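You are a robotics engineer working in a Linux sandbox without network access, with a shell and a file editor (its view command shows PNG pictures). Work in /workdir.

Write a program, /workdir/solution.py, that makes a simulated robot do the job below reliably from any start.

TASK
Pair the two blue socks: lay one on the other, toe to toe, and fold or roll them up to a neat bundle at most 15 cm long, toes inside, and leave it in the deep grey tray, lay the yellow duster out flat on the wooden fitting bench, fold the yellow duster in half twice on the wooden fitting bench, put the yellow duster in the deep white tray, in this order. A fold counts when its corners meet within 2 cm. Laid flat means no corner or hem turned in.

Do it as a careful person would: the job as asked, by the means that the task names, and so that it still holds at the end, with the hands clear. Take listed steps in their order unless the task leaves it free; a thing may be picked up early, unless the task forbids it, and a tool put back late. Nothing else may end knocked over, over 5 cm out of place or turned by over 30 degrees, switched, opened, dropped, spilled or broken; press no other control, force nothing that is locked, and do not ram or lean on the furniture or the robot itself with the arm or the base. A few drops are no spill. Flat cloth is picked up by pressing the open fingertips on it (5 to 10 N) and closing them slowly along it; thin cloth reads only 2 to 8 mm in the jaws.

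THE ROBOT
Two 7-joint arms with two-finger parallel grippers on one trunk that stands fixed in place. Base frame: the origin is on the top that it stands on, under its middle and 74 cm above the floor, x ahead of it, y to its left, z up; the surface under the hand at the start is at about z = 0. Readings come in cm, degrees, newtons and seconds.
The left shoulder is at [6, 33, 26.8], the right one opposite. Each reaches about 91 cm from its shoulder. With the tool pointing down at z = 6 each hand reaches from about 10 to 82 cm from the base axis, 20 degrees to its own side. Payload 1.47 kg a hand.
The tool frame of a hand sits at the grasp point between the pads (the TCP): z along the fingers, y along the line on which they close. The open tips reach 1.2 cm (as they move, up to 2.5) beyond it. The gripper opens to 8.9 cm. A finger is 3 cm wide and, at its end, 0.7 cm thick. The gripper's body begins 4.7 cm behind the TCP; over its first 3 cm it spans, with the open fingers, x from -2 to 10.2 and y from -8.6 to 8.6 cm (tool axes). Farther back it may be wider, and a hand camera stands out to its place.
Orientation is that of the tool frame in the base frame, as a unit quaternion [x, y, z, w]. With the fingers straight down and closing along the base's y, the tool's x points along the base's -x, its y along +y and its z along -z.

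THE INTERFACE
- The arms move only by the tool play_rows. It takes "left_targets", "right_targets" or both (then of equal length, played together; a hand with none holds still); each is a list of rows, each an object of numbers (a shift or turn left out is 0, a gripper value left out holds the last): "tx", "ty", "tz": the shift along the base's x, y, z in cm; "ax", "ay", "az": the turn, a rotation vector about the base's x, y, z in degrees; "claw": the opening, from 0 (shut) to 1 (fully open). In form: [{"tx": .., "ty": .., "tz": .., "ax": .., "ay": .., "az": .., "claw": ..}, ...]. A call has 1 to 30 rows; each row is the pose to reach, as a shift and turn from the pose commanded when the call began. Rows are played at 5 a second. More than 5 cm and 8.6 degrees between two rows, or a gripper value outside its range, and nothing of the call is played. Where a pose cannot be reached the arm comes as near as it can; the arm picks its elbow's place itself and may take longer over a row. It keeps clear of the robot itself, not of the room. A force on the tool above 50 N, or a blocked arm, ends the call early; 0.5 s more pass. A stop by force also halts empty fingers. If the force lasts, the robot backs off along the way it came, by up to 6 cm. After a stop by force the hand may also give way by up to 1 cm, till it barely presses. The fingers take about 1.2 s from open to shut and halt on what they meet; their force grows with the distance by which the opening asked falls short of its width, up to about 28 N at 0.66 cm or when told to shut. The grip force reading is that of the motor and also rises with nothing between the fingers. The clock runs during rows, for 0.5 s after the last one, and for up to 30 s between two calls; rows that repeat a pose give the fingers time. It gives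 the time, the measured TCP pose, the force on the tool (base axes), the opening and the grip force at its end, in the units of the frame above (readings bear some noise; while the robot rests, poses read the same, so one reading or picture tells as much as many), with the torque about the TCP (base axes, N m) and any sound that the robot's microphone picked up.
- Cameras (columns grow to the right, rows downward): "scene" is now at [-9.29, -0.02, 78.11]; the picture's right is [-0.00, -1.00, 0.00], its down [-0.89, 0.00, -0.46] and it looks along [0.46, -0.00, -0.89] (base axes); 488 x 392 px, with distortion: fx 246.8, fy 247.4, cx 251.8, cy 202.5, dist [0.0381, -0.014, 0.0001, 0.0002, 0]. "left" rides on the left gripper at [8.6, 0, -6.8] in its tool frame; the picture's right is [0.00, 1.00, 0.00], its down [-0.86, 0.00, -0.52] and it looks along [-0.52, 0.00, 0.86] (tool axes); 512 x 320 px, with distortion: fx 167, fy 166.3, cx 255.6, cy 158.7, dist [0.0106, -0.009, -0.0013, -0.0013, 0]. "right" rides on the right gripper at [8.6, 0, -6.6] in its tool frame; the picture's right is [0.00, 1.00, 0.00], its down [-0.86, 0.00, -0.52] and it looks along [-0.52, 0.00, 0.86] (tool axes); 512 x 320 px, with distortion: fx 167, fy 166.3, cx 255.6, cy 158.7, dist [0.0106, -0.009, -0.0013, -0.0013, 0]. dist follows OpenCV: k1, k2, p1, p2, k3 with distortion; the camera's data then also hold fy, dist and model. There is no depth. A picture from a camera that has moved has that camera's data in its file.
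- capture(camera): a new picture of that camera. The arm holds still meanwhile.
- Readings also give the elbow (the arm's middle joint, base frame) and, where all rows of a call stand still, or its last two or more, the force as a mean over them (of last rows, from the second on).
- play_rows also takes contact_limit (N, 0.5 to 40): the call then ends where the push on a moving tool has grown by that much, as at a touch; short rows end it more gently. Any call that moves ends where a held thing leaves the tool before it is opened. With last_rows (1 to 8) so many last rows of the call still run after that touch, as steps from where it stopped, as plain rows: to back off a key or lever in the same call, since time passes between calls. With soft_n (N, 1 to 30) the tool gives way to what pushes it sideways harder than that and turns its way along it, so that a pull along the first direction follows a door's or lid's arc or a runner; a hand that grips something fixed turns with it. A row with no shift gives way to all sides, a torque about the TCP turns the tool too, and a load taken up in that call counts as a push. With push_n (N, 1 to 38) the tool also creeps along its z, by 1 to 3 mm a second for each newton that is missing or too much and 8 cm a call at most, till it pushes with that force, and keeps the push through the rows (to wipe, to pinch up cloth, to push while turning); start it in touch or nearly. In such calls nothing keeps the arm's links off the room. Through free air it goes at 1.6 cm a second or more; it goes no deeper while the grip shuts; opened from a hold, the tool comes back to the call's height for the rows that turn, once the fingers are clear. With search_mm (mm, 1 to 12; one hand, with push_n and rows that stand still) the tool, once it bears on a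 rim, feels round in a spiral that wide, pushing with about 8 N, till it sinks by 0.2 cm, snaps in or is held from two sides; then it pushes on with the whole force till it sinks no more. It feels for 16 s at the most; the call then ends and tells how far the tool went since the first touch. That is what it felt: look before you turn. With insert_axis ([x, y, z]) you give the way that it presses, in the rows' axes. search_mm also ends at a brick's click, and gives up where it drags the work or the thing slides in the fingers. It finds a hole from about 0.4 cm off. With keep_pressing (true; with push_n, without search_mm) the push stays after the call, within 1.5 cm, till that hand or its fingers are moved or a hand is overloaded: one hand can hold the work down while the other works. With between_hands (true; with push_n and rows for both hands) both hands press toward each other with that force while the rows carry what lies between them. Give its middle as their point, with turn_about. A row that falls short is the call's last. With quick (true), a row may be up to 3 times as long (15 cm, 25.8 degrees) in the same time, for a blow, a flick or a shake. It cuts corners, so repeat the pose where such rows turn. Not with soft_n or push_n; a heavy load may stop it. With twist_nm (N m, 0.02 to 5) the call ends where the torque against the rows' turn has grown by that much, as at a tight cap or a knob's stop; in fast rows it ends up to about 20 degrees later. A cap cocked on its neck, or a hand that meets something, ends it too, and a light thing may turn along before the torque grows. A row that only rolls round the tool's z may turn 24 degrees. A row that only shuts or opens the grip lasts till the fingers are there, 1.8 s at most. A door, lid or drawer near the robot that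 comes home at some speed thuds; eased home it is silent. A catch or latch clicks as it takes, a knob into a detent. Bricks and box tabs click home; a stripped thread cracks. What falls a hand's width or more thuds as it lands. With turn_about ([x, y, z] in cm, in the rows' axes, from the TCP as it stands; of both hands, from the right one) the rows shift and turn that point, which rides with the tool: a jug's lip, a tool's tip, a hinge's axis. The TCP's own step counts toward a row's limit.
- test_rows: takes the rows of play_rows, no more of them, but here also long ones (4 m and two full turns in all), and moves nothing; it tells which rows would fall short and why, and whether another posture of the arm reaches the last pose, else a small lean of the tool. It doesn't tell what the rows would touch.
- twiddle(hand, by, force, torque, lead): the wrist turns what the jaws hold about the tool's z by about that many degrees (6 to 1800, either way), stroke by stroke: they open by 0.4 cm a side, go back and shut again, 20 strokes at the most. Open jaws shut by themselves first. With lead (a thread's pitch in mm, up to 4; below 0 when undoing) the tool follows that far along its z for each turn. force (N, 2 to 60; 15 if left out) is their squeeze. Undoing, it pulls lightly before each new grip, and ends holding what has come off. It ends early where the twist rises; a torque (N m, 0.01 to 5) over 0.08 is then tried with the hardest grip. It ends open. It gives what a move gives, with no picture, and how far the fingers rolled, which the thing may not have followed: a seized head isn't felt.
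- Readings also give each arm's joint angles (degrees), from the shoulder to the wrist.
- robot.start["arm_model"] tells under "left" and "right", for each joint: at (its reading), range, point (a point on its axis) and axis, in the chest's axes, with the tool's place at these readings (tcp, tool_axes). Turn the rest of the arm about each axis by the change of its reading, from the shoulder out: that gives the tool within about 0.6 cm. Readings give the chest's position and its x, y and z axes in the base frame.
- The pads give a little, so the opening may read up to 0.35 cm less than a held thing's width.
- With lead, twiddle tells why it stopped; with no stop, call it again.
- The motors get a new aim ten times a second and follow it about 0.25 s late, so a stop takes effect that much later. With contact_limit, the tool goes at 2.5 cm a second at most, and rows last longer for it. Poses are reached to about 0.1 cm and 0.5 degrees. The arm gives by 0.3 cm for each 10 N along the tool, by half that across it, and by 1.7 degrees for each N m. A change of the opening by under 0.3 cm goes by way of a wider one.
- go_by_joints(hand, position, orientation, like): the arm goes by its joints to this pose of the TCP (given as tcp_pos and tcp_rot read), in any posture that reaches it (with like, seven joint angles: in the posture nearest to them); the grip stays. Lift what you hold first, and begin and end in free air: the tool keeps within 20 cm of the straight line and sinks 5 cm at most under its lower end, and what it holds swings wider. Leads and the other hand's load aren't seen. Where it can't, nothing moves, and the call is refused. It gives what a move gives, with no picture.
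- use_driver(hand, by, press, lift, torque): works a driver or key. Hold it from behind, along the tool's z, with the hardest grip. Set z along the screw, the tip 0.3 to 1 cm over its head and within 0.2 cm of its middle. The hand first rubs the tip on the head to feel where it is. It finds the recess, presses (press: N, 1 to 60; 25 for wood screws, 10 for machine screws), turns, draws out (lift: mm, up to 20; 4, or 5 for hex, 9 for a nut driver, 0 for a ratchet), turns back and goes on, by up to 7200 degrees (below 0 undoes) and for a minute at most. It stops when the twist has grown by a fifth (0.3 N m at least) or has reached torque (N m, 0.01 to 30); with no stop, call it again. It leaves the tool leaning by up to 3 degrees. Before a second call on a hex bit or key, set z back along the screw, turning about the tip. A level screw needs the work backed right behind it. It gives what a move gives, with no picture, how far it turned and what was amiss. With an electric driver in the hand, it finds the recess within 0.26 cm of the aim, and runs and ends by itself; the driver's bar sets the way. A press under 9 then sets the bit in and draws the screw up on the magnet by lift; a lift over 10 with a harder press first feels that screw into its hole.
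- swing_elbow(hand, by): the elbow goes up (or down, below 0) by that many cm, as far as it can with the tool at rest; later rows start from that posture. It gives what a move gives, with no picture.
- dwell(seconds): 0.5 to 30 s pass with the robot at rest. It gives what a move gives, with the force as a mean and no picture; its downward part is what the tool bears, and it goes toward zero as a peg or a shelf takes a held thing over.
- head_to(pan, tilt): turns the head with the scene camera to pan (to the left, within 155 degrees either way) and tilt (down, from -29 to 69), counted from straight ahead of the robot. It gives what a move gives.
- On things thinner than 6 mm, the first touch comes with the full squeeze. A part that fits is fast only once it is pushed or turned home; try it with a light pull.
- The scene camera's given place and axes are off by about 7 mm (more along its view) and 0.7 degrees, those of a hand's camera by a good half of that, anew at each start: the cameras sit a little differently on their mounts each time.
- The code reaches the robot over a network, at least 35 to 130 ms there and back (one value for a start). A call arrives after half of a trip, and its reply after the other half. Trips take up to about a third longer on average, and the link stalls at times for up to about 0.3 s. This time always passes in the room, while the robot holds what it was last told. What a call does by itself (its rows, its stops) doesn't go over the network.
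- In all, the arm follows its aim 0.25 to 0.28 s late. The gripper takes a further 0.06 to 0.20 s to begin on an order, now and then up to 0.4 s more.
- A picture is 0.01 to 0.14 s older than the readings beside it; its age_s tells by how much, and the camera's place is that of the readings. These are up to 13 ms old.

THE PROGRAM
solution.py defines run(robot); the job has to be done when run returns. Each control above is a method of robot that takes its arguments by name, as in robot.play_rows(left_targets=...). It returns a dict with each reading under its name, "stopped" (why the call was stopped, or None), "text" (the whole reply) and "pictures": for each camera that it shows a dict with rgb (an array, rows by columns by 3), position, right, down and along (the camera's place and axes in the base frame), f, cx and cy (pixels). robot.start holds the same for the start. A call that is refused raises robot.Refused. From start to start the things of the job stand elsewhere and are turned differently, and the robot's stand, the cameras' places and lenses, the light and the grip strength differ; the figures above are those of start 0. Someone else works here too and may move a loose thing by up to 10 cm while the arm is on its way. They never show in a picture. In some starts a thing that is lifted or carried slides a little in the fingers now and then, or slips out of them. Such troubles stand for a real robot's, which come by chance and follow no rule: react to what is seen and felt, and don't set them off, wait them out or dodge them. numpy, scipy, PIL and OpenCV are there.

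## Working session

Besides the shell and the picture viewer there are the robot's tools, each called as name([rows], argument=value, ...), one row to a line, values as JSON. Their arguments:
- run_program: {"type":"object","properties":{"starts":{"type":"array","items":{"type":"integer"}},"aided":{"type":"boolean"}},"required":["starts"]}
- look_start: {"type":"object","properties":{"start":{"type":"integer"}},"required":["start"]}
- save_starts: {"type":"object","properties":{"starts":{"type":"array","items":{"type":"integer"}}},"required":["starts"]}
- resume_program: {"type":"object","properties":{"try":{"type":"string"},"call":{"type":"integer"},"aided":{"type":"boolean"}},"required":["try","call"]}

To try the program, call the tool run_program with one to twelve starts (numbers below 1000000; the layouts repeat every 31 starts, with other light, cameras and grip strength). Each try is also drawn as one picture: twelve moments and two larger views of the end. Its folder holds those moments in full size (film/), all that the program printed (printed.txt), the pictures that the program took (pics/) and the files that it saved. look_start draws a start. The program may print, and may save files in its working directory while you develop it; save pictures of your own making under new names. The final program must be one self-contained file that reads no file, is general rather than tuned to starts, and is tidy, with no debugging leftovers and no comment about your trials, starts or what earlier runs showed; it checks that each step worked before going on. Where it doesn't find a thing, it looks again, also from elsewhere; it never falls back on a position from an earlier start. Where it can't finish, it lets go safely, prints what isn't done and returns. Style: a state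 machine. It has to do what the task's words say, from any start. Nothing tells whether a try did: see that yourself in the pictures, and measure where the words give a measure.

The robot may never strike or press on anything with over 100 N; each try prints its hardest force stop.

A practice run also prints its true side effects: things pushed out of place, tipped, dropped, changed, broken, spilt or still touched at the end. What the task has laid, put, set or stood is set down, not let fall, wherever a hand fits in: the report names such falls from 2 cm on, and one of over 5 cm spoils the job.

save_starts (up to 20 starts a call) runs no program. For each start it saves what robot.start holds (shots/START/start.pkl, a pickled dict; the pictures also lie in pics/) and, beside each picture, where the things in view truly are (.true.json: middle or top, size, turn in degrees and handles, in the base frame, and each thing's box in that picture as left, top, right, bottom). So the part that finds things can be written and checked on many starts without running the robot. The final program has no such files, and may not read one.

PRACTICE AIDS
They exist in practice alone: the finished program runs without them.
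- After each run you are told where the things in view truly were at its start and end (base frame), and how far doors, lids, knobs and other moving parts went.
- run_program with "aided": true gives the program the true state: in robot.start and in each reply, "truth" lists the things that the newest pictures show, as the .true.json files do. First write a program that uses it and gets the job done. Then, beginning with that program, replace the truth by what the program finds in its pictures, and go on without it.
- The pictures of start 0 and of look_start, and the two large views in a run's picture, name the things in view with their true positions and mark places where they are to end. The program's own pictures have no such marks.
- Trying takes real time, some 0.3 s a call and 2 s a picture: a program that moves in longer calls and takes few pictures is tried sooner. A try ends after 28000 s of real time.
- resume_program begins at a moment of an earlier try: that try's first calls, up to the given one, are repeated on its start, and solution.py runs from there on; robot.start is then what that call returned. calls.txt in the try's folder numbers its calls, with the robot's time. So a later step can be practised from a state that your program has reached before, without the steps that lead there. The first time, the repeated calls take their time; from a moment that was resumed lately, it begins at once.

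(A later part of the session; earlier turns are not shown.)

run_program(starts=[1012,1013,1014,1015,1016,1017,1018,1019,1020,1021,1022,1023])

```text
start 1012: the program ran to its end; ended at 396 s after 190 calls; force stops 0; side effects: none; picture: runs/051_start1012/film.png
truly, at the start (base frame, cm): blue sock middle [40.0, 58.7, 0.3], its own corners (two of the hem, then the upper outer ends) [[21.9, 63.0, 0.6], [39.3, 50.2, 0.2], [59.4, 60.1, 0.3], [55.6, 66.7, 0.6]], the middle of its top edge [37.2, 59.8, 0.2], 100% lying open; blue sock middle [40.0, 47.0, 0.3], its own corners (two of the hem, then the upper outer ends) [[21.9, 51.3, 0.6], [39.3, 38.5, 0.2], [59.4, 48.4, 0.3], [55.6, 55.0, 0.6]], the middle of its top edge [37.2, 48.1, 0.2], 100% lying open; yellow duster middle [56.2, 32.5, 1.9], its own corners [[65.4, 38.7, 1.5], [64.6, 28.0, 0.3], [45.4, 26.5, 0.5], [60.3, 42.5, 1.5]], 30% lying open; wooden fitting bench top [34.5, -0.5, 0.0], turned -90.0 degrees; deep white tray top [18.0, 14.5, 0.4], turned 97.0 degrees; deep grey tray middle [7.3, 52.1, 2.3], turned -81.0 degrees; deep white tray middle [18.0, 14.5, 2.3], turned 97.0 degrees
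truly, at the end (base frame, cm): deep grey tray top [7.3, 52.1, 0.4], turned -81.0 degrees; blue sock middle [6.4, 55.3, 2.4], its own corners (two of the hem, then the upper outer ends) [[7.9, 55.4, 1.8], [11.2, 50.5, 2.4], [11.3, 53.8, 1.0], [10.1, 60.2, 1.9]], the middle of its top edge [8.1, 59.2, 2.6], 30% lying open; blue sock middle [6.4, 55.2, 2.3], its own corners (two of the hem, then the upper outer ends) [[6.5, 55.9, 2.5], [9.1, 50.1, 2.2], [11.7, 53.5, 0.6], [9.6, 59.3, 0.5]], the middle of its top edge [8.1, 58.8, 4.3], 33% lying open; yellow duster middle [18.7, 12.5, 1.8], its own corners [[12.8, 17.3, 0.9], [12.0, 17.9, 4.0], [11.3, 17.4, 2.0], [11.3, 17.0, 1.6]], 26% lying open; wooden fitting bench top [34.5, -0.5, 0.0], turned -90.0 degrees; deep white tray top [18.0, 14.5, 0.4], turned 97.0 degrees; deep white tray middle [18.0, 14.5, 2.3], turned 97.0 degrees
The job is done.

start 1013: the program ran to its end; ended at 945 s after 467 calls; force stops 0; side effects: none; picture: runs/051_start1013/film.png
truly, at the start (base frame, cm): deep grey tray top [34.6, 50.3, 0.4], turned -147.0 degrees; blue sock middle [62.7, 34.4, 0.3], its own corners (two of the hem, then the upper outer ends) [[52.9, 50.3, 0.6], [56.3, 28.9, 0.2], [77.5, 21.7, 0.3], [79.4, 29.0, 0.6]], the middle of its top edge [61.5, 37.2, 0.2], 100% lying open; blue sock middle [54.4, 26.1, 0.3], its own corners (two of the hem, then the upper outer ends) [[44.7, 42.0, 0.6], [48.0, 20.6, 0.2], [69.2, 13.4, 0.3], [71.2, 20.7, 0.6]], the middle of its top edge [53.2, 28.9, 0.2], 100% lying open; yellow duster middle [55.6, 4.4, 1.9], its own corners [[66.6, 2.3, 1.5], [58.5, -4.7, 0.3], [43.8, 7.8, 0.5], [65.6, 8.6, 1.5]], 30% lying open; wooden fitting bench top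 [17.0, -3.5, 0.0], turned -135.0 degrees; deep white tray top [17.7, 14.3, 0.4], turned 31.0 degrees; deep grey tray middle [34.6, 50.3, 2.3], turned -147.0 degrees; deep white tray middle [17.7, 14.3, 2.3], turned 31.0 degrees
truly, at the end (base frame, cm): blue sock middle [34.1, 52.6, 2.1], its own corners (two of the hem, then the upper outer ends) [[33.9, 50.3, 1.3], [33.1, 46.6, 3.0], [35.3, 47.0, 1.1], [40.8, 51.0, 1.3]], the middle of its top edge [38.1, 53.7, 1.9], 31% lying open; blue sock middle [33.6, 52.1, 2.0], its own corners (two of the hem, then the upper outer ends) [[34.3, 52.5, 2.3], [30.6, 47.2, 2.3], [34.5, 45.5, 0.6], [39.6, 50.1, 0.6]], the middle of its top edge [37.8, 52.5, 3.6], 37% lying open; yellow duster middle [17.3, 14.5, 1.9], its own corners [[15.6, 5.7, 2.4], [15.1, 5.4, 1.7], [14.6, 6.8, 0.7], [16.8, 6.4, 3.9]], 26% lying open; wooden fitting bench top [17.0, -3.5, 0.0], turned -135.0 degrees; deep white tray top [17.7, 14.3, 0.4], turned 31.0 degrees; deep white tray middle [17.7, 14.3, 2.3], turned 31.0 degrees
The job is done.

start 1014: the program ran to its end; ended at 473 s after 251 calls; force stops 0; side effects: none; picture: runs/051_start1014/film.png
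truly, at the start (base frame, cm): deep grey tray top [2.2, 80.0, 0.4], turned -88.0 degrees; blue sock middle [34.9, 83.7, 0.3], its own corners (two of the hem, then the upper outer ends) [[16.9, 88.0, 0.6], [34.3, 75.2, 0.2], [54.4, 85.1, 0.3], [50.6, 91.7, 0.6]], the middle of its top edge [32.2, 84.8, 0.2], 100% lying open; blue sock middle [35.0, 72.0, 0.3], its own corners (two of the hem, then the upper outer ends) [[16.9, 76.3, 0.6], [34.3, 63.5, 0.2], [54.4, 73.4, 0.3], [50.6, 80.0, 0.6]], the middle of its top edge [32.2, 73.1, 0.2], 100% lying open; yellow duster middle [51.2, 57.5, 1.9], its own corners [[60.4, 63.7, 1.5], [59.6, 53.0, 0.3], [40.4, 51.5, 0.5], [55.3, 67.5, 1.5]], 30% lying open; wooden fitting bench top [29.5, 24.5, 0.0], turned -90.0 degrees; deep white tray top [5.1, 54.8, 0.4], turned -88.0 degrees; deep white tray middle [5.1, 54.8, 2.3], turned -88.0 degrees
truly, at the end (base frame, cm): deep grey tray top [2.2, 80.0, 0.4], turned -88.0 degrees; blue sock middle [0.2, 80.9, 1.9], its own corners (two of the hem, then the upper outer ends) [[1.5, 79.5, 1.3], [4.9, 76.2, 3.0], [5.0, 78.3, 0.8], [4.8, 85.6, 2.2]], the middle of its top edge [2.8, 84.9, 2.2], 32% lying open; blue sock middle [0.4, 80.9, 1.9], its own corners (two of the hem, then the upper outer ends) [[0.4, 81.6, 1.7], [2.8, 75.5, 1.9], [6.3, 78.6, 0.6], [4.5, 85.0, 0.5]], the middle of its top edge [2.8, 84.4, 3.9], 36% lying open; yellow duster middle [5.2, 53.6, 1.9], its own corners [[10.0, 61.1, 2.1], [10.0, 60.5, 1.7], [9.7, 59.4, 0.7], [10.7, 60.6, 4.0]], 26% lying open; wooden fitting bench top [29.5, 24.5, 0.0], turned -90.0 degrees; deep white tray top [5.1, 54.8, 0.4], turned -88.0 degrees; deep white tray middle [5.1, 54.8, 2.3], turned -88.0 degrees;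 deep grey tray middle [2.2, 80.0, 2.3], turned -88.0 degrees
The job is done.

start 1015: the program ran to its end; ended at 660 s after 343 calls; force stops 0; side effects: none; picture: runs/051_start1015/film.png
truly, at the start (base frame, cm): deep grey tray top [3.9, 76.9, 0.4], turned -76.0 degrees; blue sock middle [35.0, 83.6, 0.3], its own corners (two of the hem, then the upper outer ends) [[16.9, 88.0, 0.6], [34.4, 75.2, 0.2], [54.4, 85.1, 0.3], [50.7, 91.7, 0.6]], the middle of its top edge [32.2, 84.8, 0.2], 100% lying open; blue sock middle [35.0, 71.9, 0.3], its own corners (two of the hem, then the upper outer ends) [[16.9, 76.3, 0.6], [34.4, 63.5, 0.2], [54.4, 73.4, 0.3], [50.7, 80.0, 0.6]], the middle of its top edge [32.2, 73.1, 0.2], 100% lying open; yellow duster middle [51.2, 57.4, 1.9], its own corners [[60.4, 63.7, 1.5], [59.7, 53.0, 0.3], [40.4, 51.5, 0.5], [55.3, 67.5, 1.5]], 30% lying open; wooden fitting bench top [29.5, 24.5, 0.0], turned -90.0 degrees; deep white tray middle [16.1, 52.6, 2.3], turned -88.0 degrees
truly, at the end (base frame, cm): deep grey tray top [3.9, 76.9, 0.4], turned -76.0 degrees; blue sock middle [1.8, 76.4, 2.3], its own corners (two of the hem, then the upper outer ends) [[3.0, 76.0, 2.0], [7.6, 72.8, 1.7], [6.7, 75.3, 1.1], [4.9, 82.2, 1.4]], the middle of its top edge [3.2, 80.5, 2.4], 31% lying open; blue sock middle [1.6, 77.1, 2.2], its own corners (two of the hem, then the upper outer ends) [[2.0, 77.8, 2.3], [4.3, 72.4, 2.7], [6.8, 75.5, 0.7], [5.6, 80.6, 0.6]], the middle of its top edge [2.5, 81.1, 4.1], 33% lying open; yellow duster middle [16.6, 52.4, 1.7], its own corners [[10.3, 59.0, 0.7], [10.3, 59.2, 1.3], [11.6, 59.3, 2.6], [11.7, 57.8, 0.7]], 27% lying open; wooden fitting bench top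 [29.5, 24.5, 0.0], turned -90.0 degrees; deep white tray top [16.1, 52.6, 0.4], turned -88.0 degrees; deep white tray middle [16.1, 52.6, 2.3], turned -88.0 degrees; deep grey tray middle [3.9, 76.9, 2.3], turned -76.0 degrees
The job is done.

start 1016: the program ran to its end; ended at 996 s after 530 calls; force stops 3, the hardest at 69 N; side effects: none; picture: runs/051_start1016/film.png
truly, at the start (base frame, cm): deep grey tray top [41.9, 58.9, 0.4], turned -132.0 degrees; blue sock middle [69.7, 41.5, 0.3], its own corners (two of the hem, then the upper outer ends) [[60.0, 57.3, 0.6], [63.3, 35.9, 0.2], [84.5, 28.8, 0.3], [86.5, 36.1, 0.6]], the middle of its top edge [68.6, 44.2, 0.2], 100% lying open; blue sock middle [61.5, 33.2, 0.3], its own corners (two of the hem, then the upper outer ends) [[51.7, 49.1, 0.6], [55.1, 27.7, 0.2], [76.3, 20.5, 0.3], [78.2, 27.8, 0.6]], the middle of its top edge [60.3, 36.0, 0.2], 100% lying open; yellow duster middle [62.7, 11.5, 1.9], its own corners [[73.6, 9.4, 1.5], [65.5, 2.4, 0.3], [50.8, 14.9, 0.5], [72.7, 15.6, 1.5]], 30% lying open; wooden fitting bench top [24.0, 3.5, 0.0], turned -135.0 degrees; deep white tray top [25.4, 22.0, 0.4], turned -20.0 degrees; deep grey tray middle [41.9, 58.9, 2.3], turned -132.0 degrees; deep white tray middle [25.4, 22.0, 2.3], turned -20.0 degrees
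truly, at the end (base frame, cm): deep grey tray top [41.9, 58.9, 0.4], turned -132.0 degrees; blue sock middle [40.7, 61.5, 2.3], its own corners (two of the hem, then the upper outer ends) [[40.9, 59.3, 1.6], [40.2, 54.9, 2.3], [43.7, 57.9, 1.0], [46.3, 61.1, 1.2]], the middle of its top edge [44.2, 62.6, 2.5], 33% lying open; blue sock middle [40.9, 61.3, 2.2], its own corners (two of the hem, then the upper outer ends) [[41.5, 61.9, 2.7], [38.3, 56.1, 2.3], [43.4, 55.5, 0.6], [47.8, 60.7, 0.7]], the middle of its top edge [44.6, 62.3, 4.1], 35% lying open; yellow duster middle [25.6, 22.5, 1.7], its own corners [[29.1, 13.7, 1.3], [31.1, 15.7, 2.7], [29.6, 15.3, 0.7], [28.7, 14.6, 0.7]], 27% lying open; wooden fitting bench top [24.0, 3.5, 0.0], turned -135.0 degrees; deep white tray top [25.4, 22.0, 0.4], turned -20.0 degrees; deep white tray middle [25.4, 22.0, 2.3], turned -20.0 degrees
Not done: the duster's corners may be more than 2 cm apart.

start 1017: the program ran to its end; ended at 78 s after 52 calls; force stops 0; side effects: none; picture: runs/051_start1017/film.png
truly, at the start (base frame, cm): deep grey tray top [45.3, 58.1, 0.4], turned -133.0 degrees; blue sock middle [69.7, 41.5, 0.3], its own corners (two of the hem, then the upper outer ends) [[60.0, 57.3, 0.6], [63.3, 35.9, 0.2], [84.5, 28.8, 0.3], [86.5, 36.1, 0.6]], the middle of its top edge [68.6, 44.2, 0.2], 100% lying open; blue sock middle [61.5, 33.2, 0.3], its own corners (two of the hem, then the upper outer ends) [[51.7, 49.1, 0.6], [55.1, 27.7, 0.2], [76.3, 20.5, 0.3], [78.2, 27.8, 0.6]], the middle of its top edge [60.3, 36.0, 0.2], 100% lying open; yellow duster middle [62.7, 11.5, 1.9], its own corners [[73.6, 9.4, 1.5], [65.5, 2.4, 0.3], [50.8, 14.9, 0.5], [72.7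, 15.6, 1.5]], 30% lying open; wooden fitting bench top [24.0, 3.5, 0.0], turned -135.0 degrees; deep white tray top [28.8, 41.0, 0.4], turned -128.0 degrees; deep grey tray middle [45.3, 58.1, 2.3], turned -133.0 degrees; deep white tray middle [28.8, 41.0, 2.3], turned -128.0 degrees
truly, at the end (base frame, cm): deep grey tray top [45.3, 58.1, 0.4], turned -133.0 degrees; blue sock middle [69.7, 41.5, 0.3], its own corners (two of the hem, then the upper outer ends) [[60.0, 57.3, 0.6], [63.3, 35.9, 0.2], [84.5, 28.8, 0.3], [86.5, 36.1, 0.6]], the middle of its top edge [68.6, 44.2, 0.2], 100% lying open; blue sock middle [61.5, 33.2, 0.3], its own corners (two of the hem, then the upper outer ends) [[51.7, 49.1, 0.6], [55.1, 27.7, 0.2], [76.3, 20.5, 0.3], [78.2, 27.8, 0.6]], the middle of its top edge [60.3, 36.0, 0.2], 100% lying open; yellow duster middle [62.7, 11.5, 1.9], its own corners [[73.6, 9.4, 1.5], [65.5, 2.4, 0.3], [50.8, 14.9, 0.5], [72.7, 15.6, 1.5]], 30% lying open; wooden fitting bench top [24.0, 3.5, 0.0], turned -135.0 degrees; deep white tray top [28.8, 41.0, 0.4], turned -128.0 degrees
Giving up at survey. Last setback: the left hand fell short.
Not done: pairing the socks; folding the socks to a bundle; leaving the bundle in the grey tray; laying the duster out flat; folding the duster in half; folding it in half again; putting it in the white tray.

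start 1018: the program ran to its end; ended at 450 s after 208 calls; force stops 0; side effects: none; picture: runs/051_start1018/film.png
truly, at the start (base frame, cm): blue sock middle [40.0, 58.6, 0.3], its own corners (two of the hem, then the upper outer ends) [[21.9, 63.0, 0.6], [39.4, 50.2, 0.2], [59.4, 60.1, 0.3], [55.7, 66.7, 0.6]], the middle of its top edge [37.2, 59.8, 0.2], 100% lying open; blue sock middle [40.0, 46.9, 0.3], its own corners (two of the hem, then the upper outer ends) [[21.9, 51.3, 0.6], [39.4, 38.5, 0.2], [59.4, 48.4, 0.3], [55.7, 55.0, 0.6]], the middle of its top edge [37.2, 48.1, 0.2], 100% lying open; yellow duster middle [56.2, 32.4, 1.9], its own corners [[65.4, 38.7, 1.5], [64.7, 28.0, 0.3], [45.4, 26.5, 0.5], [60.3, 42.5, 1.5]], 30% lying open; wooden fitting bench top [34.5, -0.5, 0.0], turned -90.0 degrees; deep white tray top [24.3, 13.0, 0.4], turned 130.0 degrees; deep white tray middle [24.3, 13.0, 2.3], turned 130.0 degrees; deep grey tray middle [9.2, 50.0, 2.3], turned 179.0 degrees
truly, at the end (base frame, cm): deep grey tray top [9.2, 50.0, 0.4], turned 179.0 degrees; blue sock middle [11.6, 50.1, 2.2], its own corners (two of the hem, then the upper outer ends) [[10.8, 50.6, 1.3], [5.7, 53.4, 2.6], [7.3, 52.2, 0.6], [8.6, 45.9, 1.0]], the middle of its top edge [9.4, 45.5, 2.6], 29% lying open; blue sock middle [11.4, 49.9, 2.1], its own corners (two of the hem, then the upper outer ends) [[11.5, 50.1, 1.7], [7.6, 54.7, 1.9], [6.2, 50.5, 0.6], [8.8, 44.5, 0.6]], the middle of its top edge [8.5, 45.9, 3.7], 37% lying open; yellow duster middle [24.4, 12.6, 1.8], its own corners [[25.7, 20.3, 0.7], [25.1, 21.4, 3.8], [24.8, 21.5, 2.0], [24.4, 21.6, 1.2]], 27% lying open; wooden fitting bench top [34.5, -0.5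, 0.0], turned -90.0 degrees; deep white tray top [24.3, 13.0, 0.4], turned 130.0 degrees; deep white tray middle [24.3, 13.0, 2.3], turned 130.0 degrees; deep grey tray middle [9.2, 50.0, 2.3], turned 179.0 degrees
The job is done.

start 1019: the program ran to its end; ended at 425 s after 231 calls; force stops 0; side effects: none; picture: runs/051_start1019/film.png
truly, at the start (base frame, cm): deep grey tray top [47.9, 62.0, 0.4], turned -128.0 degrees; blue sock middle [73.3, 45.0, 0.3], its own corners (two of the hem, then the upper outer ends) [[63.6, 60.9, 0.6], [66.9, 39.5, 0.2], [88.1, 32.3, 0.3], [90.0, 39.6, 0.6]], the middle of its top edge [72.1, 47.8, 0.2], 100% lying open; blue sock middle [65.0, 36.7, 0.3], its own corners (two of the hem, then the upper outer ends) [[55.3, 52.6, 0.6], [58.6, 31.2, 0.2], [79.8, 24.0, 0.3], [81.8, 31.3, 0.6]], the middle of its top edge [63.8, 39.5, 0.2], 100% lying open; yellow duster middle [66.2, 15.0, 1.9], its own corners [[77.2, 12.9, 1.5], [69.1, 5.9, 0.3], [54.4, 18.4, 0.5], [76.2, 19.2, 1.5]], 30% lying open; wooden fitting bench top [27.6, 7.1, 0.0], turned -135.0 degrees; deep white tray top [30.2, 46.1, 0.4], turned 131.0 degrees; deep white tray middle [30.2, 46.1, 2.3], turned 131.0 degrees; deep grey tray middle [47.9, 62.0, 2.3], turned -128.0 degrees
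truly, at the end (base frame, cm): blue sock middle [46.6, 63.4, 2.5], its own corners (two of the hem, then the upper outer ends) [[48.3, 63.6, 2.5], [44.9, 58.2, 3.3], [48.9, 58.3, 0.6], [52.7, 63.7, 0.6]], the middle of its top edge [49.4, 65.7, 4.4], 30% lying open; yellow duster middle [30.1, 46.6, 1.7], its own corners [[30.0, 37.9, 2.3], [28.7, 38.4, 0.7], [29.5, 37.3, 0.8], [30.7, 37.3, 1.1]], 26% lying open; wooden fitting bench top [27.6, 7.1, 0.0], turned -135.0 degrees; deep white tray top [30.2, 46.1, 0.4], turned 131.0 degrees; deep white tray middle [30.2, 46.1, 2.3], turned 131.0 degrees; deep grey tray middle [47.9, 62.0, 2.3], turned -128.0 degrees
The job is done.

start 1020: the program ran to its end; ended at 527 s after 309 calls; force stops 0; side effects: none; picture: runs/051_start1020/film.png
truly, at the start (base frame, cm): deep grey tray top [42.8, 59.3, 0.4], turned -125.0 degrees; blue sock middle [69.7, 41.5, 0.3], its own corners (two of the hem, then the upper outer ends) [[60.0, 57.3, 0.6], [63.3, 35.9, 0.2], [84.6, 28.7, 0.3], [86.5, 36.0, 0.6]], the middle of its top edge [68.6, 44.2, 0.2], 100% lying open; blue sock middle [61.5, 33.2, 0.3], its own corners (two of the hem, then the upper outer ends) [[51.8, 49.0, 0.6], [55.1, 27.7, 0.2], [76.3, 20.5, 0.3], [78.2, 27.8, 0.6]], the middle of its top edge [60.3, 35.9, 0.2], 100% lying open; yellow duster middle [62.7, 11.5, 1.9], its own corners [[73.6, 9.4, 1.5], [65.5, 2.4, 0.3], [50.8, 14.9, 0.5], [72.7, 15.6, 1.5]], 30% lying open; wooden fitting bench top [24.0, 3.5, 0.0], turned -135.0 degrees; deep white tray top [29.7, 36.4, 0.4], turned 58.0 degrees; deep grey tray middle [42.8, 59.3, 2.3], turned -125.0 degrees; deep white tray middle [29.7, 36.4, 2.3], turned 58.0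 degrees
truly, at the end (base frame, cm): blue sock middle [41.0, 60.8, 2.0], its own corners (two of the hem, then the upper outer ends) [[42.1, 61.1, 2.1], [39.7, 55.1, 2.3], [44.5, 55.9, 0.6], [47.6, 62.0, 0.6]], the middle of its top edge [44.3, 62.8, 3.9], 36% lying open; yellow duster middle [29.7, 37.3, 1.7], its own corners [[32.9, 28.9, 2.4], [32.8, 28.6, 1.4], [31.8, 28.5, 1.0], [31.1, 29.4, 3.8]], 26% lying open; wooden fitting bench top [24.0, 3.5, 0.0], turned -135.0 degrees; deep white tray top [29.7, 36.4, 0.4], turned 58.0 degrees; deep white tray middle [29.7, 36.4, 2.3], turned 58.0 degrees; deep grey tray middle [42.8, 59.3, 2.3], turned -125.0 degrees
The job is done.

start 1021: the program ran to its end; ended at 1144 s after 579 calls; force stops 0; side effects: none; picture: runs/051_start1021/film.png
truly, at the start (base frame, cm): deep grey tray top [6.0, 78.3, 0.4], turned -87.0 degrees; blue sock middle [34.9, 83.7, 0.3], its own corners (two of the hem, then the upper outer ends) [[16.9, 88.0, 0.6], [34.3, 75.2, 0.2], [54.4, 85.1, 0.3], [50.6, 91.7, 0.6]], the middle of its top edge [32.2, 84.8, 0.2], 100% lying open; blue sock middle [35.0, 72.0, 0.3], its own corners (two of the hem, then the upper outer ends) [[16.9, 76.3, 0.6], [34.3, 63.5, 0.2], [54.4, 73.4, 0.3], [50.6, 80.0, 0.6]], the middle of its top edge [32.2, 73.1, 0.2], 100% lying open; yellow duster middle [51.2, 57.5, 1.9], its own corners [[60.4, 63.7, 1.5], [59.6, 53.0, 0.3], [40.4, 51.5, 0.5], [55.3, 67.5, 1.5]], 30% lying open; wooden fitting bench top [29.5, 24.5, 0.0], turned -90.0 degrees; deep white tray top [3.8, 51.9, 0.4], turned -180.0 degrees
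truly, at the end (base frame, cm): deep grey tray top [6.0, 78.3, 0.4], turned -87.0 degrees; blue sock middle [4.2, 78.3, 2.1], its own corners (two of the hem, then the upper outer ends) [[5.2, 77.4, 1.7], [9.3, 74.6, 1.8], [9.9, 77.6, 0.7], [7.9, 84.2, 1.7]], the middle of its top edge [5.8, 82.8, 2.0], 32% lying open; blue sock middle [4.2, 78.5, 2.1], its own corners (two of the hem, then the upper outer ends) [[4.0, 79.2, 2.2], [7.3, 73.5, 1.5], [10.0, 78.2, 0.6], [7.8, 83.8, 0.5]], the middle of its top edge [5.6, 82.3, 3.6], 35% lying open; yellow duster middle [3.3, 51.3, 1.6], its own corners [[9.5, 58.0, 1.9], [9.9, 58.3, 0.9], [8.7, 58.8, 0.8], [7.3, 58.4, 0.7]], 27% lying open; wooden fitting bench top [29.5, 24.5, 0.0], turned -90.0 degrees; deep white tray top [3.8, 51.9, 0.4], turned -180.0 degrees; deep white tray middle [3.8, 51.9, 2.3], turned -180.0 degrees; deep grey tray middle [6.0, 78.3, 2.3], turned -87.0 degrees
The job is done.

start 1022: the program ran to its end; ended at 721 s after 345 calls; force stops 0; side effects: none; picture: runs/051_start1022/film.png
truly, at the start (base frame, cm): deep grey tray top [3.0, 64.0, 0.4], turned -98.0 degrees; blue sock middle [35.0, 73.6, 0.3], its own corners (two of the hem, then the upper outer ends) [[16.9, 78.0, 0.6], [34.4, 65.2, 0.2], [54.4, 75.1, 0.3], [50.7, 81.7, 0.6]], the middle of its top edge [32.2, 74.8, 0.2], 100% lying open; blue sock middle [35.0, 61.9, 0.3], its own corners (two of the hem, then the upper outer ends) [[16.9, 66.3, 0.6], [34.4, 53.5, 0.2], [54.4, 63.4, 0.3], [50.7, 70.0, 0.6]], the middle of its top edge [32.2, 63.1, 0.2], 100% lying open; yellow duster middle [51.2, 47.4, 1.9], its own corners [[60.4, 53.7, 1.5], [59.7, 43.0, 0.3], [40.4, 41.5, 0.5], [55.3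, 57.5, 1.5]], 30% lying open; wooden fitting bench top [29.5, 14.5, 0.0], turned -90.0 degrees; deep white tray top [29.1, 25.0, 0.4], turned -172.0 degrees; deep white tray middle [29.1, 25.0, 2.3], turned -172.0 degrees
truly, at the end (base frame, cm): blue sock middle [0.5, 65.3, 1.9], its own corners (two of the hem, then the upper outer ends) [[1.2, 63.2, 1.2], [4.6, 60.4, 1.8], [5.6, 62.0, 1.1], [6.4, 68.8, 1.0]], the middle of its top edge [3.5, 69.2, 1.6], 32% lying open; blue sock middle [0.6, 64.7, 1.9], its own corners (two of the hem, then the upper outer ends) [[0.4, 65.2, 1.7], [2.4, 59.5, 1.5], [5.5, 60.8, 0.6], [5.7, 67.8, 0.5]], the middle of its top edge [3.7, 68.7, 3.2], 35% lying open; yellow duster middle [28.9, 24.1, 1.8], its own corners [[34.0, 31.4, 0.9], [34.1, 31.5, 1.4], [34.3, 31.0, 3.0], [33.7, 30.1, 0.7]], 26% lying open; wooden fitting bench top [29.5, 14.5, 0.0], turned -90.0 degrees; deep white tray top [29.1, 25.0, 0.4], turned -172.0 degrees; deep white tray middle [29.1, 25.0, 2.3], turned -172.0 degrees
The job is done.

start 1023: the program ran to its end; ended at 767 s after 362 calls; force stops 0; side effects: none; picture: runs/051_start1023/film.png
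truly, at the start (base frame, cm): blue sock middle [40.0, 58.7, 0.3], its own corners (two of the hem, then the upper outer ends) [[21.9, 63.0, 0.6], [39.3, 50.2, 0.2], [59.4, 60.1, 0.3], [55.6, 66.7, 0.6]], the middle of its top edge [37.2, 59.8, 0.2], 100% lying open; blue sock middle [40.0, 47.0, 0.3], its own corners (two of the hem, then the upper outer ends) [[21.9, 51.3, 0.6], [39.3, 38.5, 0.2], [59.4, 48.4, 0.3], [55.6, 55.0, 0.6]], the middle of its top edge [37.2, 48.1, 0.2], 100% lying open; yellow duster middle [56.2, 32.5, 1.9], its own corners [[65.4, 38.7, 1.5], [64.6, 28.0, 0.3], [45.4, 26.5, 0.5], [60.3, 42.5, 1.5]], 30% lying open; wooden fitting bench top [34.5, -0.5, 0.0], turned -90.0 degrees; deep white tray top [25.4, 9.8, 0.4], turned -34.0 degrees; deep white tray middle [25.4, 9.8, 2.3], turned -34.0 degrees
truly, at the end (base frame, cm): deep grey tray top [7.2, 54.9, 0.4], turned -92.0 degrees; blue sock middle [8.8, 55.5, 2.1], its own corners (two of the hem, then the upper outer ends) [[7.5, 55.7, 1.9], [2.8, 60.1, 1.8], [4.7, 57.7, 0.6], [6.0, 50.7, 1.5]], the middle of its top edge [6.4, 51.9, 2.2], 31% lying open; blue sock middle [8.6, 55.1, 2.1], its own corners (two of the hem, then the upper outer ends) [[8.3, 54.6, 2.3], [6.2, 59.8, 2.9], [3.2, 56.8, 0.6], [5.3, 50.9, 0.5]], the middle of its top edge [5.7, 51.3, 3.4], 34% lying open; yellow duster middle [25.5, 9.6, 1.6], its own corners [[34.4, 11.6, 1.0], [33.5, 10.3, 0.7], [34.2, 9.4, 2.0], [35.0, 10.8, 1.5]], 26% lying open; wooden fitting bench top [34.5, -0.5, 0.0], turned -90.0 degrees; deep white tray top [25.4, 9.8, 0.4], turned -34.0 degrees; deep white tray middle [25.4, 9.8, 2.3], turned -34.0 degrees
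The job is done.
```

```bash
cd /workdir; ls; cat runs/051_start1017/printed.txt; cat runs/051_start1017/calls.txt | cut -c1-260 | tail -40
```

```text
__pycache__
dev
pics
runs
shots
solution.py
src
src_v1
src_v10
src_v11
src_v12
src_v13
src_v14
src_v15
src_v2
src_v3
src_v4
src_v5
src_v6
src_v7
src_v8
src_v9
start0
view
Giving up at survey. Last setback: the left hand fell short.
Not done: pairing the socks; folding the socks to a bundle; leaving the bundle in the grey tray; laying the duster out flat; folding the duster in half; folding it in half again; putting it in the white tray.
13 17.7 s capture
14 20.9 s go_by_joints
15 22.8 s go_by_joints
16 26.4 s go_by_joints
17 26.4 s capture
18 30.2 s go_by_joints
19 31.9 s go_by_joints
20 32.8 s play_rows
21 33.9 s go_by_joints
22 35.1 s go_by_joints
23 36.0 s go_by_joints
24 38.4 s play_rows
25 39.6 s go_by_joints
26 40.9 s go_by_joints
27 42.2 s go_by_joints
28 44.0 s head_to
29 44.1 s capture
30 46.8 s head_to
31 46.9 s capture
32 48.8 s head_to
33 48.8 s capture
34 52.6 s go_by_joints
35 54.2 s go_by_joints
36 54.9 s go_by_joints
37 58.6 s go_by_joints
38 58.6 s capture
39 62.0 s go_by_joints
40 63.9 s go_by_joints
41 64.7 s play_rows
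42 65.8 s go_by_joints
43 67.0 s go_by_joints
44 67.9 s go_by_joints
45 70.3 s play_rows
46 71.6 s go_by_joints
47 72.9 s go_by_joints
48 74.1 s go_by_joints
49 74.9 s play_rows
50 76.2 s go_by_joints
51 77.5 s go_by_joints
52 78.3 s play_rows
```

```bash
cd /workdir; wc -l src/*.py; grep -n "fell short" -n src/*.py; diff solution.py dev/clean_051.py && echo same
```

```text
   551 src/a_geometry.py
   380 src/b_vision.py
   332 src/c_arms.py
   440 src/d_plans.py
   432 src/e_job.py
    22 src/z_run.py
  2157 total
src/c_arms.py:67:                stopped = f"the {hand} hand fell short"
same
```

```bash
cd /workdir; cat src/c_arms.py
```

```text
# --------------------------------------------------------------------------------------------
# Arms
# --------------------------------------------------------------------------------------------

PRESS = 0.45                # how far a pinch presses beyond the first touch
EMPTY = 0.15                # shut jaws that read less hold nothing
SCOOP_TILT = 22.0           # the most that the jaws tilt to keep the sweeping finger on the bench
LAGGING = 1.95              # carried layers that touch down lower than this hang back, and would land short


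class Arms:
    """Moves, pinches and looks with either hand or both. Paths are given as {hand: [Pose, ...]}."""

    def __init__(self, robot):
        self.robot = robot
        self.room = None
        self.reading = robot.start
        self.aim = {hand: self.measured(hand) for hand in HANDS}
        self.opening = {hand: OPEN for hand in HANDS}
        self.leeway = 0.0       # how much of the arms' safety margin may be used up
        self.mount_errors = {hand: [] for hand in HANDS}

    def measured(self, hand):
        return np.array(self.reading[hand + "_tcp_pos"], float), Rotation.from_quat(self.reading[hand + "_tcp_rot"])

    def joints(self, hand):
        return np.array(self.reading[hand + "_joint angles"], float)

    def arm(self, hand):
        return Arm.at_joints(hand, self.joints(hand))

    def force(self, hand):
        return np.array(self.reading.get(hand + "_mean force", self.reading[hand + "_ft_force"]), float)

    def width(self, hand):
        return float(self.reading[hand + "_gripper_width"])

    def holds(self, hand):
        return self.opening[hand] == 0.0

    def pose(self, hand):
        """The pose that a hand was told to take, with its turn counted the way that its wrist is wound."""
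        pose = Pose.of_tool(*self.aim[hand], self.opening[hand])
        return replace(pose, turn=wrap(pose.turn, pose.turn - pose.roll(hand) + SIGN[hand] * self.joints(hand)[6]))

    def poses(self):
        return {hand: self.pose(hand) for hand in HANDS}

    def move(self, control, goals, **arguments):
        """Calls one of the robot's controls and returns why it stopped short of the goals, if it did."""
        try:
            self.reading = control(**arguments)
        except self.robot.Refused as refusal:
            raise NoWay(f"a move was refused: {refusal}")
        stopped = self.reading["stopped"]
        for hand in set(HANDS) - set(goals):
            if norm(self.measured(hand)[0] - self.aim[hand][0]) > 0.8:
                self.aim[hand] = self.measured(hand)
        for hand, goal in goals.items():
            position, rotation = self.measured(hand)
            miss = norm(position - goal.tcp(self.opening[hand]))
            astray = stopped or miss > 0.8 or np.degrees((rotation * goal.rotation().inv()).magnitude()) > 3
            self.aim[hand] = (position, rotation) if astray else (goal.tcp(self.opening[hand]), goal.rotation())
            if miss > 2.0 and not stopped:
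                stopped = f"the {hand} hand fell short"
        return stopped

    def play(self, rows, openings=None, **options):
        """Plays rows of poses, as many for each hand, with the jaws' opening for each row if it is to
        change. Returns why they were stopped, if they were."""
        def row(hand, pose, opening):
            position, rotation = self.aim[hand]
            values = (*(pose.tcp(opening) - position), *(pose.rotation() * rotation.inv()).as_rotvec(degrees=True), opening / OPEN)
            return dict(zip(("tx", "ty", "tz", "ax", "ay", "az", "claw"), map(float, values)))

        rows = {hand: list(zip(poses, repeat(self.opening[hand]) if openings is None else openings)) for hand, poses in rows.items()}
        for first in range(0, len(next(iter(rows.values()))), 30):
            part = {hand: steps[first:first + 30] for hand, steps in rows.items()}
            targets = {hand + "_targets": [row(hand, *step) for step in steps] for hand, steps in part.items()}
            self.opening.update({hand: steps[-1][1] for hand, steps in part.items()})
            stopped = self.move(self.robot.play_rows, {hand: steps[-1][0] for hand, steps in part.items()}, **targets, **options)
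            if stopped:
                return stopped
        return None

    def steer(self, rows, most_drift, **options):
        """Plays rows as far as they keep the arms clear, and sets elbows right on the way where they drift."""
        stalls = 0
        while stalls < 3:
            counts = {hand: self.safe_rows(hand, rows[hand], most_drift, alone=len(rows) == 1) for hand in rows}
            count = min(counts.values())
            stopped = self.play({hand: rows[hand][:count] for hand in rows}, **options)
            rows, stalls = {hand: rows[hand][count:] for hand in rows}, 1 if count else stalls + 1
            if stopped or not any(rows.values()):
                return stopped
            for hand in rows:
                if counts[hand] == count and stalls < 3:
                    self.set_elbow(hand, self.room.swivel[hand] + (stalls - 1) * SWIVEL / 2)
        raise NoWay("an arm would touch something")

    def safe_rows(self, hand, rows, most_drift, alone):
        """How many of the rows can be played before the elbow has to be set right."""
        postures = follow(hand, self.joints(hand), rows, self.opening[hand])
        arm, unclear = Arm.at_joints(hand, postures), ~self.clear(hand, postures, alone)
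        drift = np.abs(arm.swivel() - self.room.swivel[hand])
        if not unclear.any() and drift.max() < max(drift[0] + 3.0, most_drift):
            return len(rows)
        return np.argmax(np.r_[unclear, True] | np.r_[False, (drift > 10.0) & (arm.tip[:, 2] > 2.5)])

    def set_elbow(self, hand, swivel):
        """Brings an elbow to a swivel, in steps so small that the hand stays where it is."""
        pose = self.pose(hand)
        for _ in range(6):
            start, lack = self.joints(hand), swivel - self.arm(hand).swivel()
            if abs(lack) < 4.0:
                return
            between = swivel - lack + np.clip(lack, -13.0, 13.0)
            ends = self.room.postures(hand, replace(pose, swivel=between - self.room.swivel[hand]), self.opening[hand])
            step = min(ends - start, key=lambda step: np.abs(step).max())
            posture = follow(hand, start + step * min(25.0 / np.abs(step).max(), 1.0), [pose], self.opening[hand])[0]
            if np.abs(posture - start).max() > 35.0 or not self.clear(hand, sweep(start, posture), alone=True).all():
                return
            self.swing(hand, pose, posture)
            if np.abs(self.joints(hand) - start).max() < 3.0:
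                return

    def glide(self, paths, step=4.4):
        """Moves through the poses, step cm a row at most. Both hands pass their poses together."""
        stopped = self.steer(self.room.rows(self.poses(), paths, step), 22.0)
        if stopped:
            raise Setback(stopped)

    def feel(self, goals, step, force):
        """Moves toward the goals until a hand meets that much resistance; tells whether one did."""
        rows = in_rows(self.poses(), {hand: [goal] for hand, goal in goals.items()}, step)
        stopped = self.steer(rows, np.inf, contact_limit=force)
        if stopped and "as much as was asked" not in stopped:
            raise Setback(stopped)
        return bool(stopped)

    def clear(self, hand, postures, alone):
        """Which postures keep an arm off the walls, and if it moves alone also off the other arm."""
        now, then, other = self.arm(hand), Arm.at_joints(hand, postures), self.arm(OTHER[hand])
        off_other = then.gap(other) + self.leeway > min(now.gap(other) - 0.5, -3.0)
        off_walls = self.room.off_walls(then) + self.leeway > np.minimum(self.room.off_walls(now) - 0.2, -0.6)
        off_housing = self.room.off_housing(hand, postures) > min(self.room.off_housing(hand, self.joints(hand)) - 1.0, -3.0)
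        return off_walls.all(axis=-1) & off_housing & (off_other | (not alone))

    def swing(self, hand, goal, posture):
        """Goes to a pose by the joints."""
        if not self.clear(hand, sweep(self.joints(hand), posture), alone=True).all():
            raise NoWay(f"the {hand} arm would touch something")
        stopped = self.move(self.robot.go_by_joints, {hand: goal}, hand=hand, position=goal.tcp(self.opening[hand]).tolist(),
                            orientation=goal.rotation().as_quat().tolist(), like=posture.tolist())
        if stopped:
            raise Setback(stopped)

    def itinerary(self, legs):
        """How cramped it is to take the hands to poses one after the other, and the swings that do it."""
        joints, total, swings = {hand: self.joints(hand) for hand in HANDS}, 0.0, []
        for hand, goal in legs:
            ends = self.room.postures(hand, goal, self.opening[hand])
            if norm(Arm.at_joints(hand, ends[0]).centres - Arm.at_joints(hand, joints[hand]).centres).max() > 1.5:
                cramp, way = self.room.route(hand, joints[hand], ends, Arm.at_joints(OTHER[hand], joints[OTHER[hand]]))
                swings += [(hand, Arm.at_joints(hand, stop).pose(self.opening[hand]), stop) for stop in way[:-1]] + [(hand, goal, way[-1])]
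                total, joints[hand] = total + cramp, way[-1]
        return total, swings

    def rise(self, jaws):
        """Lifts the hands clear of the bench and sets their jaws. A hand that is held back by the robot's own parts slants toward home."""
        def paths(aside):
            return {hand: [replace(now.shifted(direction(self.room.home[hand].xy - now.xy) * aside * (now.z > TRAY_HEIGHT)), z=max(now.z, CLEAR))]
                    for hand, now in self.poses().items() if hand in hands}

        hands = [hand for hand, now in self.poses().items() if now.z < CLEAR - 1.5 or jaws[hand] != self.opening[hand]]
        self.opening.update(jaws)
        if hands:
            try:
                self.glide(paths(0.0))
            except Setback:
                self.glide(paths(6.0))

    def travel(self, goals, openings=()):
        """Takes hands through free air to their goals, one after the other, and a hand without one home."""
        goals = {hand: self.room.within_reach(hand, replace(goal, z=max(goal.z, CLEAR))) for hand, goal in goals.items()}
        goals = {**self.room.home, **goals}
        self.rise({**self.opening, **dict(openings)})
        plans = []
        for by_home, (first, second) in product((0, 1), OTHER.items()):
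            plans.append(self.itinerary([(second, self.room.home[second])] * by_home + [(first, goals[first]), (second, goals[second])]))
            if plans[-1][0] < 3 * STOP:
                break
        for hand, goal, posture in min(plans, key=lambda plan: plan[0])[1]:
            try:
                self.swing(hand, goal, posture)
            except NoWay:
                self.glide({hand: [unwound(hand, goal)]})

    def run_jaws(self, poses, openings):
        stopped = self.play(poses, openings)
        if stopped:
            raise Setback(stopped)

    def set_jaws(self, poses, opening, rest=1):
        """Slowly opens or closes the jaws with the fingertips kept at their height, then rests for some rows."""
        now = min(max(self.width(hand) for hand in poses), OPEN)
        openings = [*np.linspace(now, opening, 2 + int(abs(opening - now) / 0.9)), *[opening] * rest]
        self.run_jaws({hand: [pose] * len(openings) for hand, pose in poses.items()}, openings)

    def touch(self, grips, top):
        """Lowers the fingertips onto cloth that is no higher than top; returns how high each hand met it."""
        self.glide({hand: [replace(grip, z=top + 0.3)] for hand, grip in grips.items()}, 3.0)
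        heights = {}
        for hand, grip in grips.items():
            self.feel({hand: replace(grip, z=-0.3)}, 0.4, 3.5)
            heights[hand] = Pose.of_tool(*self.measured(hand), self.opening[hand]).z
        return heights

    def pinch(self, grips, top, press=PRESS):
        """Presses the open fingertips on cloth and closes them along it."""
        heights = self.touch(grips, top)
        self.set_jaws({hand: replace(grip, z=max(heights[hand] - press, 0.03)) for hand, grip in grips.items()}, 0.0, rest=2)
        self.check_hold(grips)

    def scoop(self, grips, inward, flap):
        """Takes layers of cloth by their edge: one fingertip presses them down and stays, while the
        other sweeps the edge in along the bench."""
        heights = self.touch(grips, flap.top)

        def pose(hand, width):
            tilt = min(np.degrees(np.arcsin(np.clip((heights[hand] - flap.sink) / (width + FINGER_END), 0.0, 1.0))), SCOOP_TILT)
            return by_finger(grips[hand].xy + inward * flap.opening / 2, heights[hand] - flap.press, inward, grips[hand].turn, tilt, width)

        widths = [*np.linspace(flap.opening, flap.thickness, 2 + int((flap.opening - flap.thickness) / 0.4)), *[flap.thickness] * 4]
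        down = in_rows(self.poses(), {hand: [pose(hand, flap.opening)] * 2 for hand in grips}, 0.5)
        self.run_jaws(down, None)
        self.run_jaws({hand: [pose(hand, width) for width in widths] for hand in grips}, widths[:-4] + [0.0] * 4)
        self.check_hold(grips)

    def check_hold(self, hands):
        for hand in hands:
            if self.width(hand) < EMPTY:
                raise Setback(f"the {hand} hand holds nothing")

    def let_go(self, hands, opening):
        poses = {hand: self.pose(hand) for hand in hands}
        self.set_jaws(poses, opening)
        self.glide({hand: [pose.shifted(up=3), pose.shifted(up=8)] for hand, pose in poses.items()}, 2.7)

    def open_from(self, hand, still, opening):
        """Opens the jaws so that the finger on one side stays where it is."""
        pose, now = self.pose(hand), self.width(hand)
        across = pose.axes()[1] * np.sign(pose.axes()[1][:2] @ still)
        widths = [*np.linspace(now, opening, 2 + int((opening - now) / 0.6)), opening]
        self.run_jaws({hand: [pose.shifted(across[:2] * (now - width) / 2, across[2] * (now - width) / 2) for width in widths]}, widths)

    def unroll(self, hand, onward):
        """Sets carried layers down on the others and lets their edge unroll: the finger behind it stays while
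        the other opens wide, and then brushes over it in case the top layer has stayed curled."""
        self.feel({hand: replace(self.pose(hand), z=0.8)}, 0.3, 3.5)
        if self.pose(hand).z < LAGGING:
            self.glide({hand: [self.pose(hand).shifted(onward * ahead, 1.2) for ahead in (0.0, 0.9)]}, 0.6)
            self.feel({hand: replace(self.pose(hand), z=0.8)}, 0.3, 3.5)
        down, now = self.pose(hand), self.width(hand)

        def pose(ahead, up, width):
            behind = down.xy + onward * (ahead - now / 2)
            return by_finger(behind, down.z + up, -onward, down.turn, -min((width - now) / 3.0, 1.0) * tilt, width)

        for wide, tilt in product((OPEN - 0.1, 7.5, 6.0, 4.5), (10.0, 0.0)):
            if min(self.room.off_rims(pose(0.0, 0.0, wide), wide), self.room.margin(hand, pose(0.0, 0.0, wide), alone=True)) > 0:
                break
        steps = [*((0.0, 0.0, width) for width in np.linspace(now, wide, 13)), (0.0, 0.0, wide), (0.0, 0.6, wide),
                 *((wide - width, 1.1, width) for width in np.linspace(wide, 4.0, 7)), (wide - 4.0, 1.1, 4.0)]
        self.run_jaws({hand: [pose(*step) for step in steps]}, [width for *_, width in steps])
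        self.glide({hand: [self.pose(hand).shifted(up=3.0), replace(self.pose(hand).shifted(up=8.0), lean=np.zeros(2))]}, 2.0)

    def scene(self, pan, tilt=66.0):
        self.move(self.robot.head_to, {}, pan=pan, tilt=tilt)
        return self.picture("scene")

    def picture(self, camera):
        view = View(self.robot.capture(camera=camera)["pictures"][camera])
        if camera != "scene":
            self.correct(view, camera)
            view.block(self.arm(OTHER[camera]))
            for base in SHOULDER.values():
                view.block(Balls([[*base[:2], z] for z in (3, 9, 15, 21, 27)], [6.0, 6.0, 6.5, 8.5, 10.0]))
        if self.room:
            view.balance(self.room.bench)
        return view

    def correct(self, view, hand):
        tcp, rotation = self.measured(hand)
        if self.opening[hand] > 2.5:
            error = view.mount_error(tcp, rotation, self.width(hand))
            if error is not None:
                self.mount_errors[hand].append(error)
        if self.mount_errors[hand]:
            view.position = view.position + rotation.apply(np.median(self.mount_errors[hand], axis=0))
        view.block_fingers(tcp, rotation, self.width(hand))

    def lookouts(self, hand, box):
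        """The best poses from which a hand's camera has a box on the bench in view, clear of its fingers, each with its cost."""
        height, slant, roll = (v.ravel() for v in np.meshgrid((36.0, 44.0), np.arange(-24.0, 33.0, 8.0), np.arange(-135.0, 136.0, 22.5)))
        now, outward = self.pose(hand), direction(box.centre - SHOULDER[hand][:2])
        turn = heading(outward) + roll
        poses = Pose(np.zeros(2), 0.0, turn, unit(turn) * 13.0 + outward * slant[:, None])
        camera = raised(box.centre - outward * (height * np.tan(np.radians(slant)))[:, None], height)
        tool = np.stack(poses.axes(), -2)
        tip = camera - poses.tcp(OPEN) - CAMERA_IN_TOOL @ tool
        poses = replace(poses, xy=tip[:, :2], z=tip[:, 2])
        right, down, along = np.einsum("ct,ntb,nmb->cnm", CAMERA_AXES, tool, raised(box.corners(), 0.0) - camera[:, None])
        cut = np.max([np.abs(right) - 1.4 * along, -down - 0.88 * along, down - 0.13 * along], axis=(0, 2))
        costs = (np.maximum(cut, 0.0) + height / 8 + np.abs(slant) / 4 + np.abs(turn - now.turn) / 90 + norm(poses.xy - now.xy) / 40
                 - 100 * np.minimum(self.room.margin(hand, poses, alone=True) - 1.5, 0.0))
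        return [(costs[i], hand, poses.at(i)) for i in np.argsort(costs)[:4]]

    def look(self, box):
        """A picture of a part of the bench from above; by the hand that is holding something, if one is."""
        holding = [hand for hand in HANDS if self.holds(hand)]
        least, choice = np.inf, None
        for cost, hand, pose in sorted(chain(*(self.lookouts(hand, box) for hand in holding or HANDS)), key=lambda option: option[0]):
            if cost + 2 * STOP < least:
                ends = self.room.postures(hand, pose, OPEN)
                cost += 2 * self.room.route(hand, self.joints(hand), ends, self.room.idle[OTHER[hand]])[0]
                least, choice = min((least, choice), (cost, (hand, pose)), key=lambda option: option[0])
        hand, pose = choice
        self.travel({hand: pose, OTHER[hand]: self.room.aside(OTHER[hand], box, self.room.arm(hand, pose))}, {} if holding else {hand: OPEN})
        return self.picture(hand)
```

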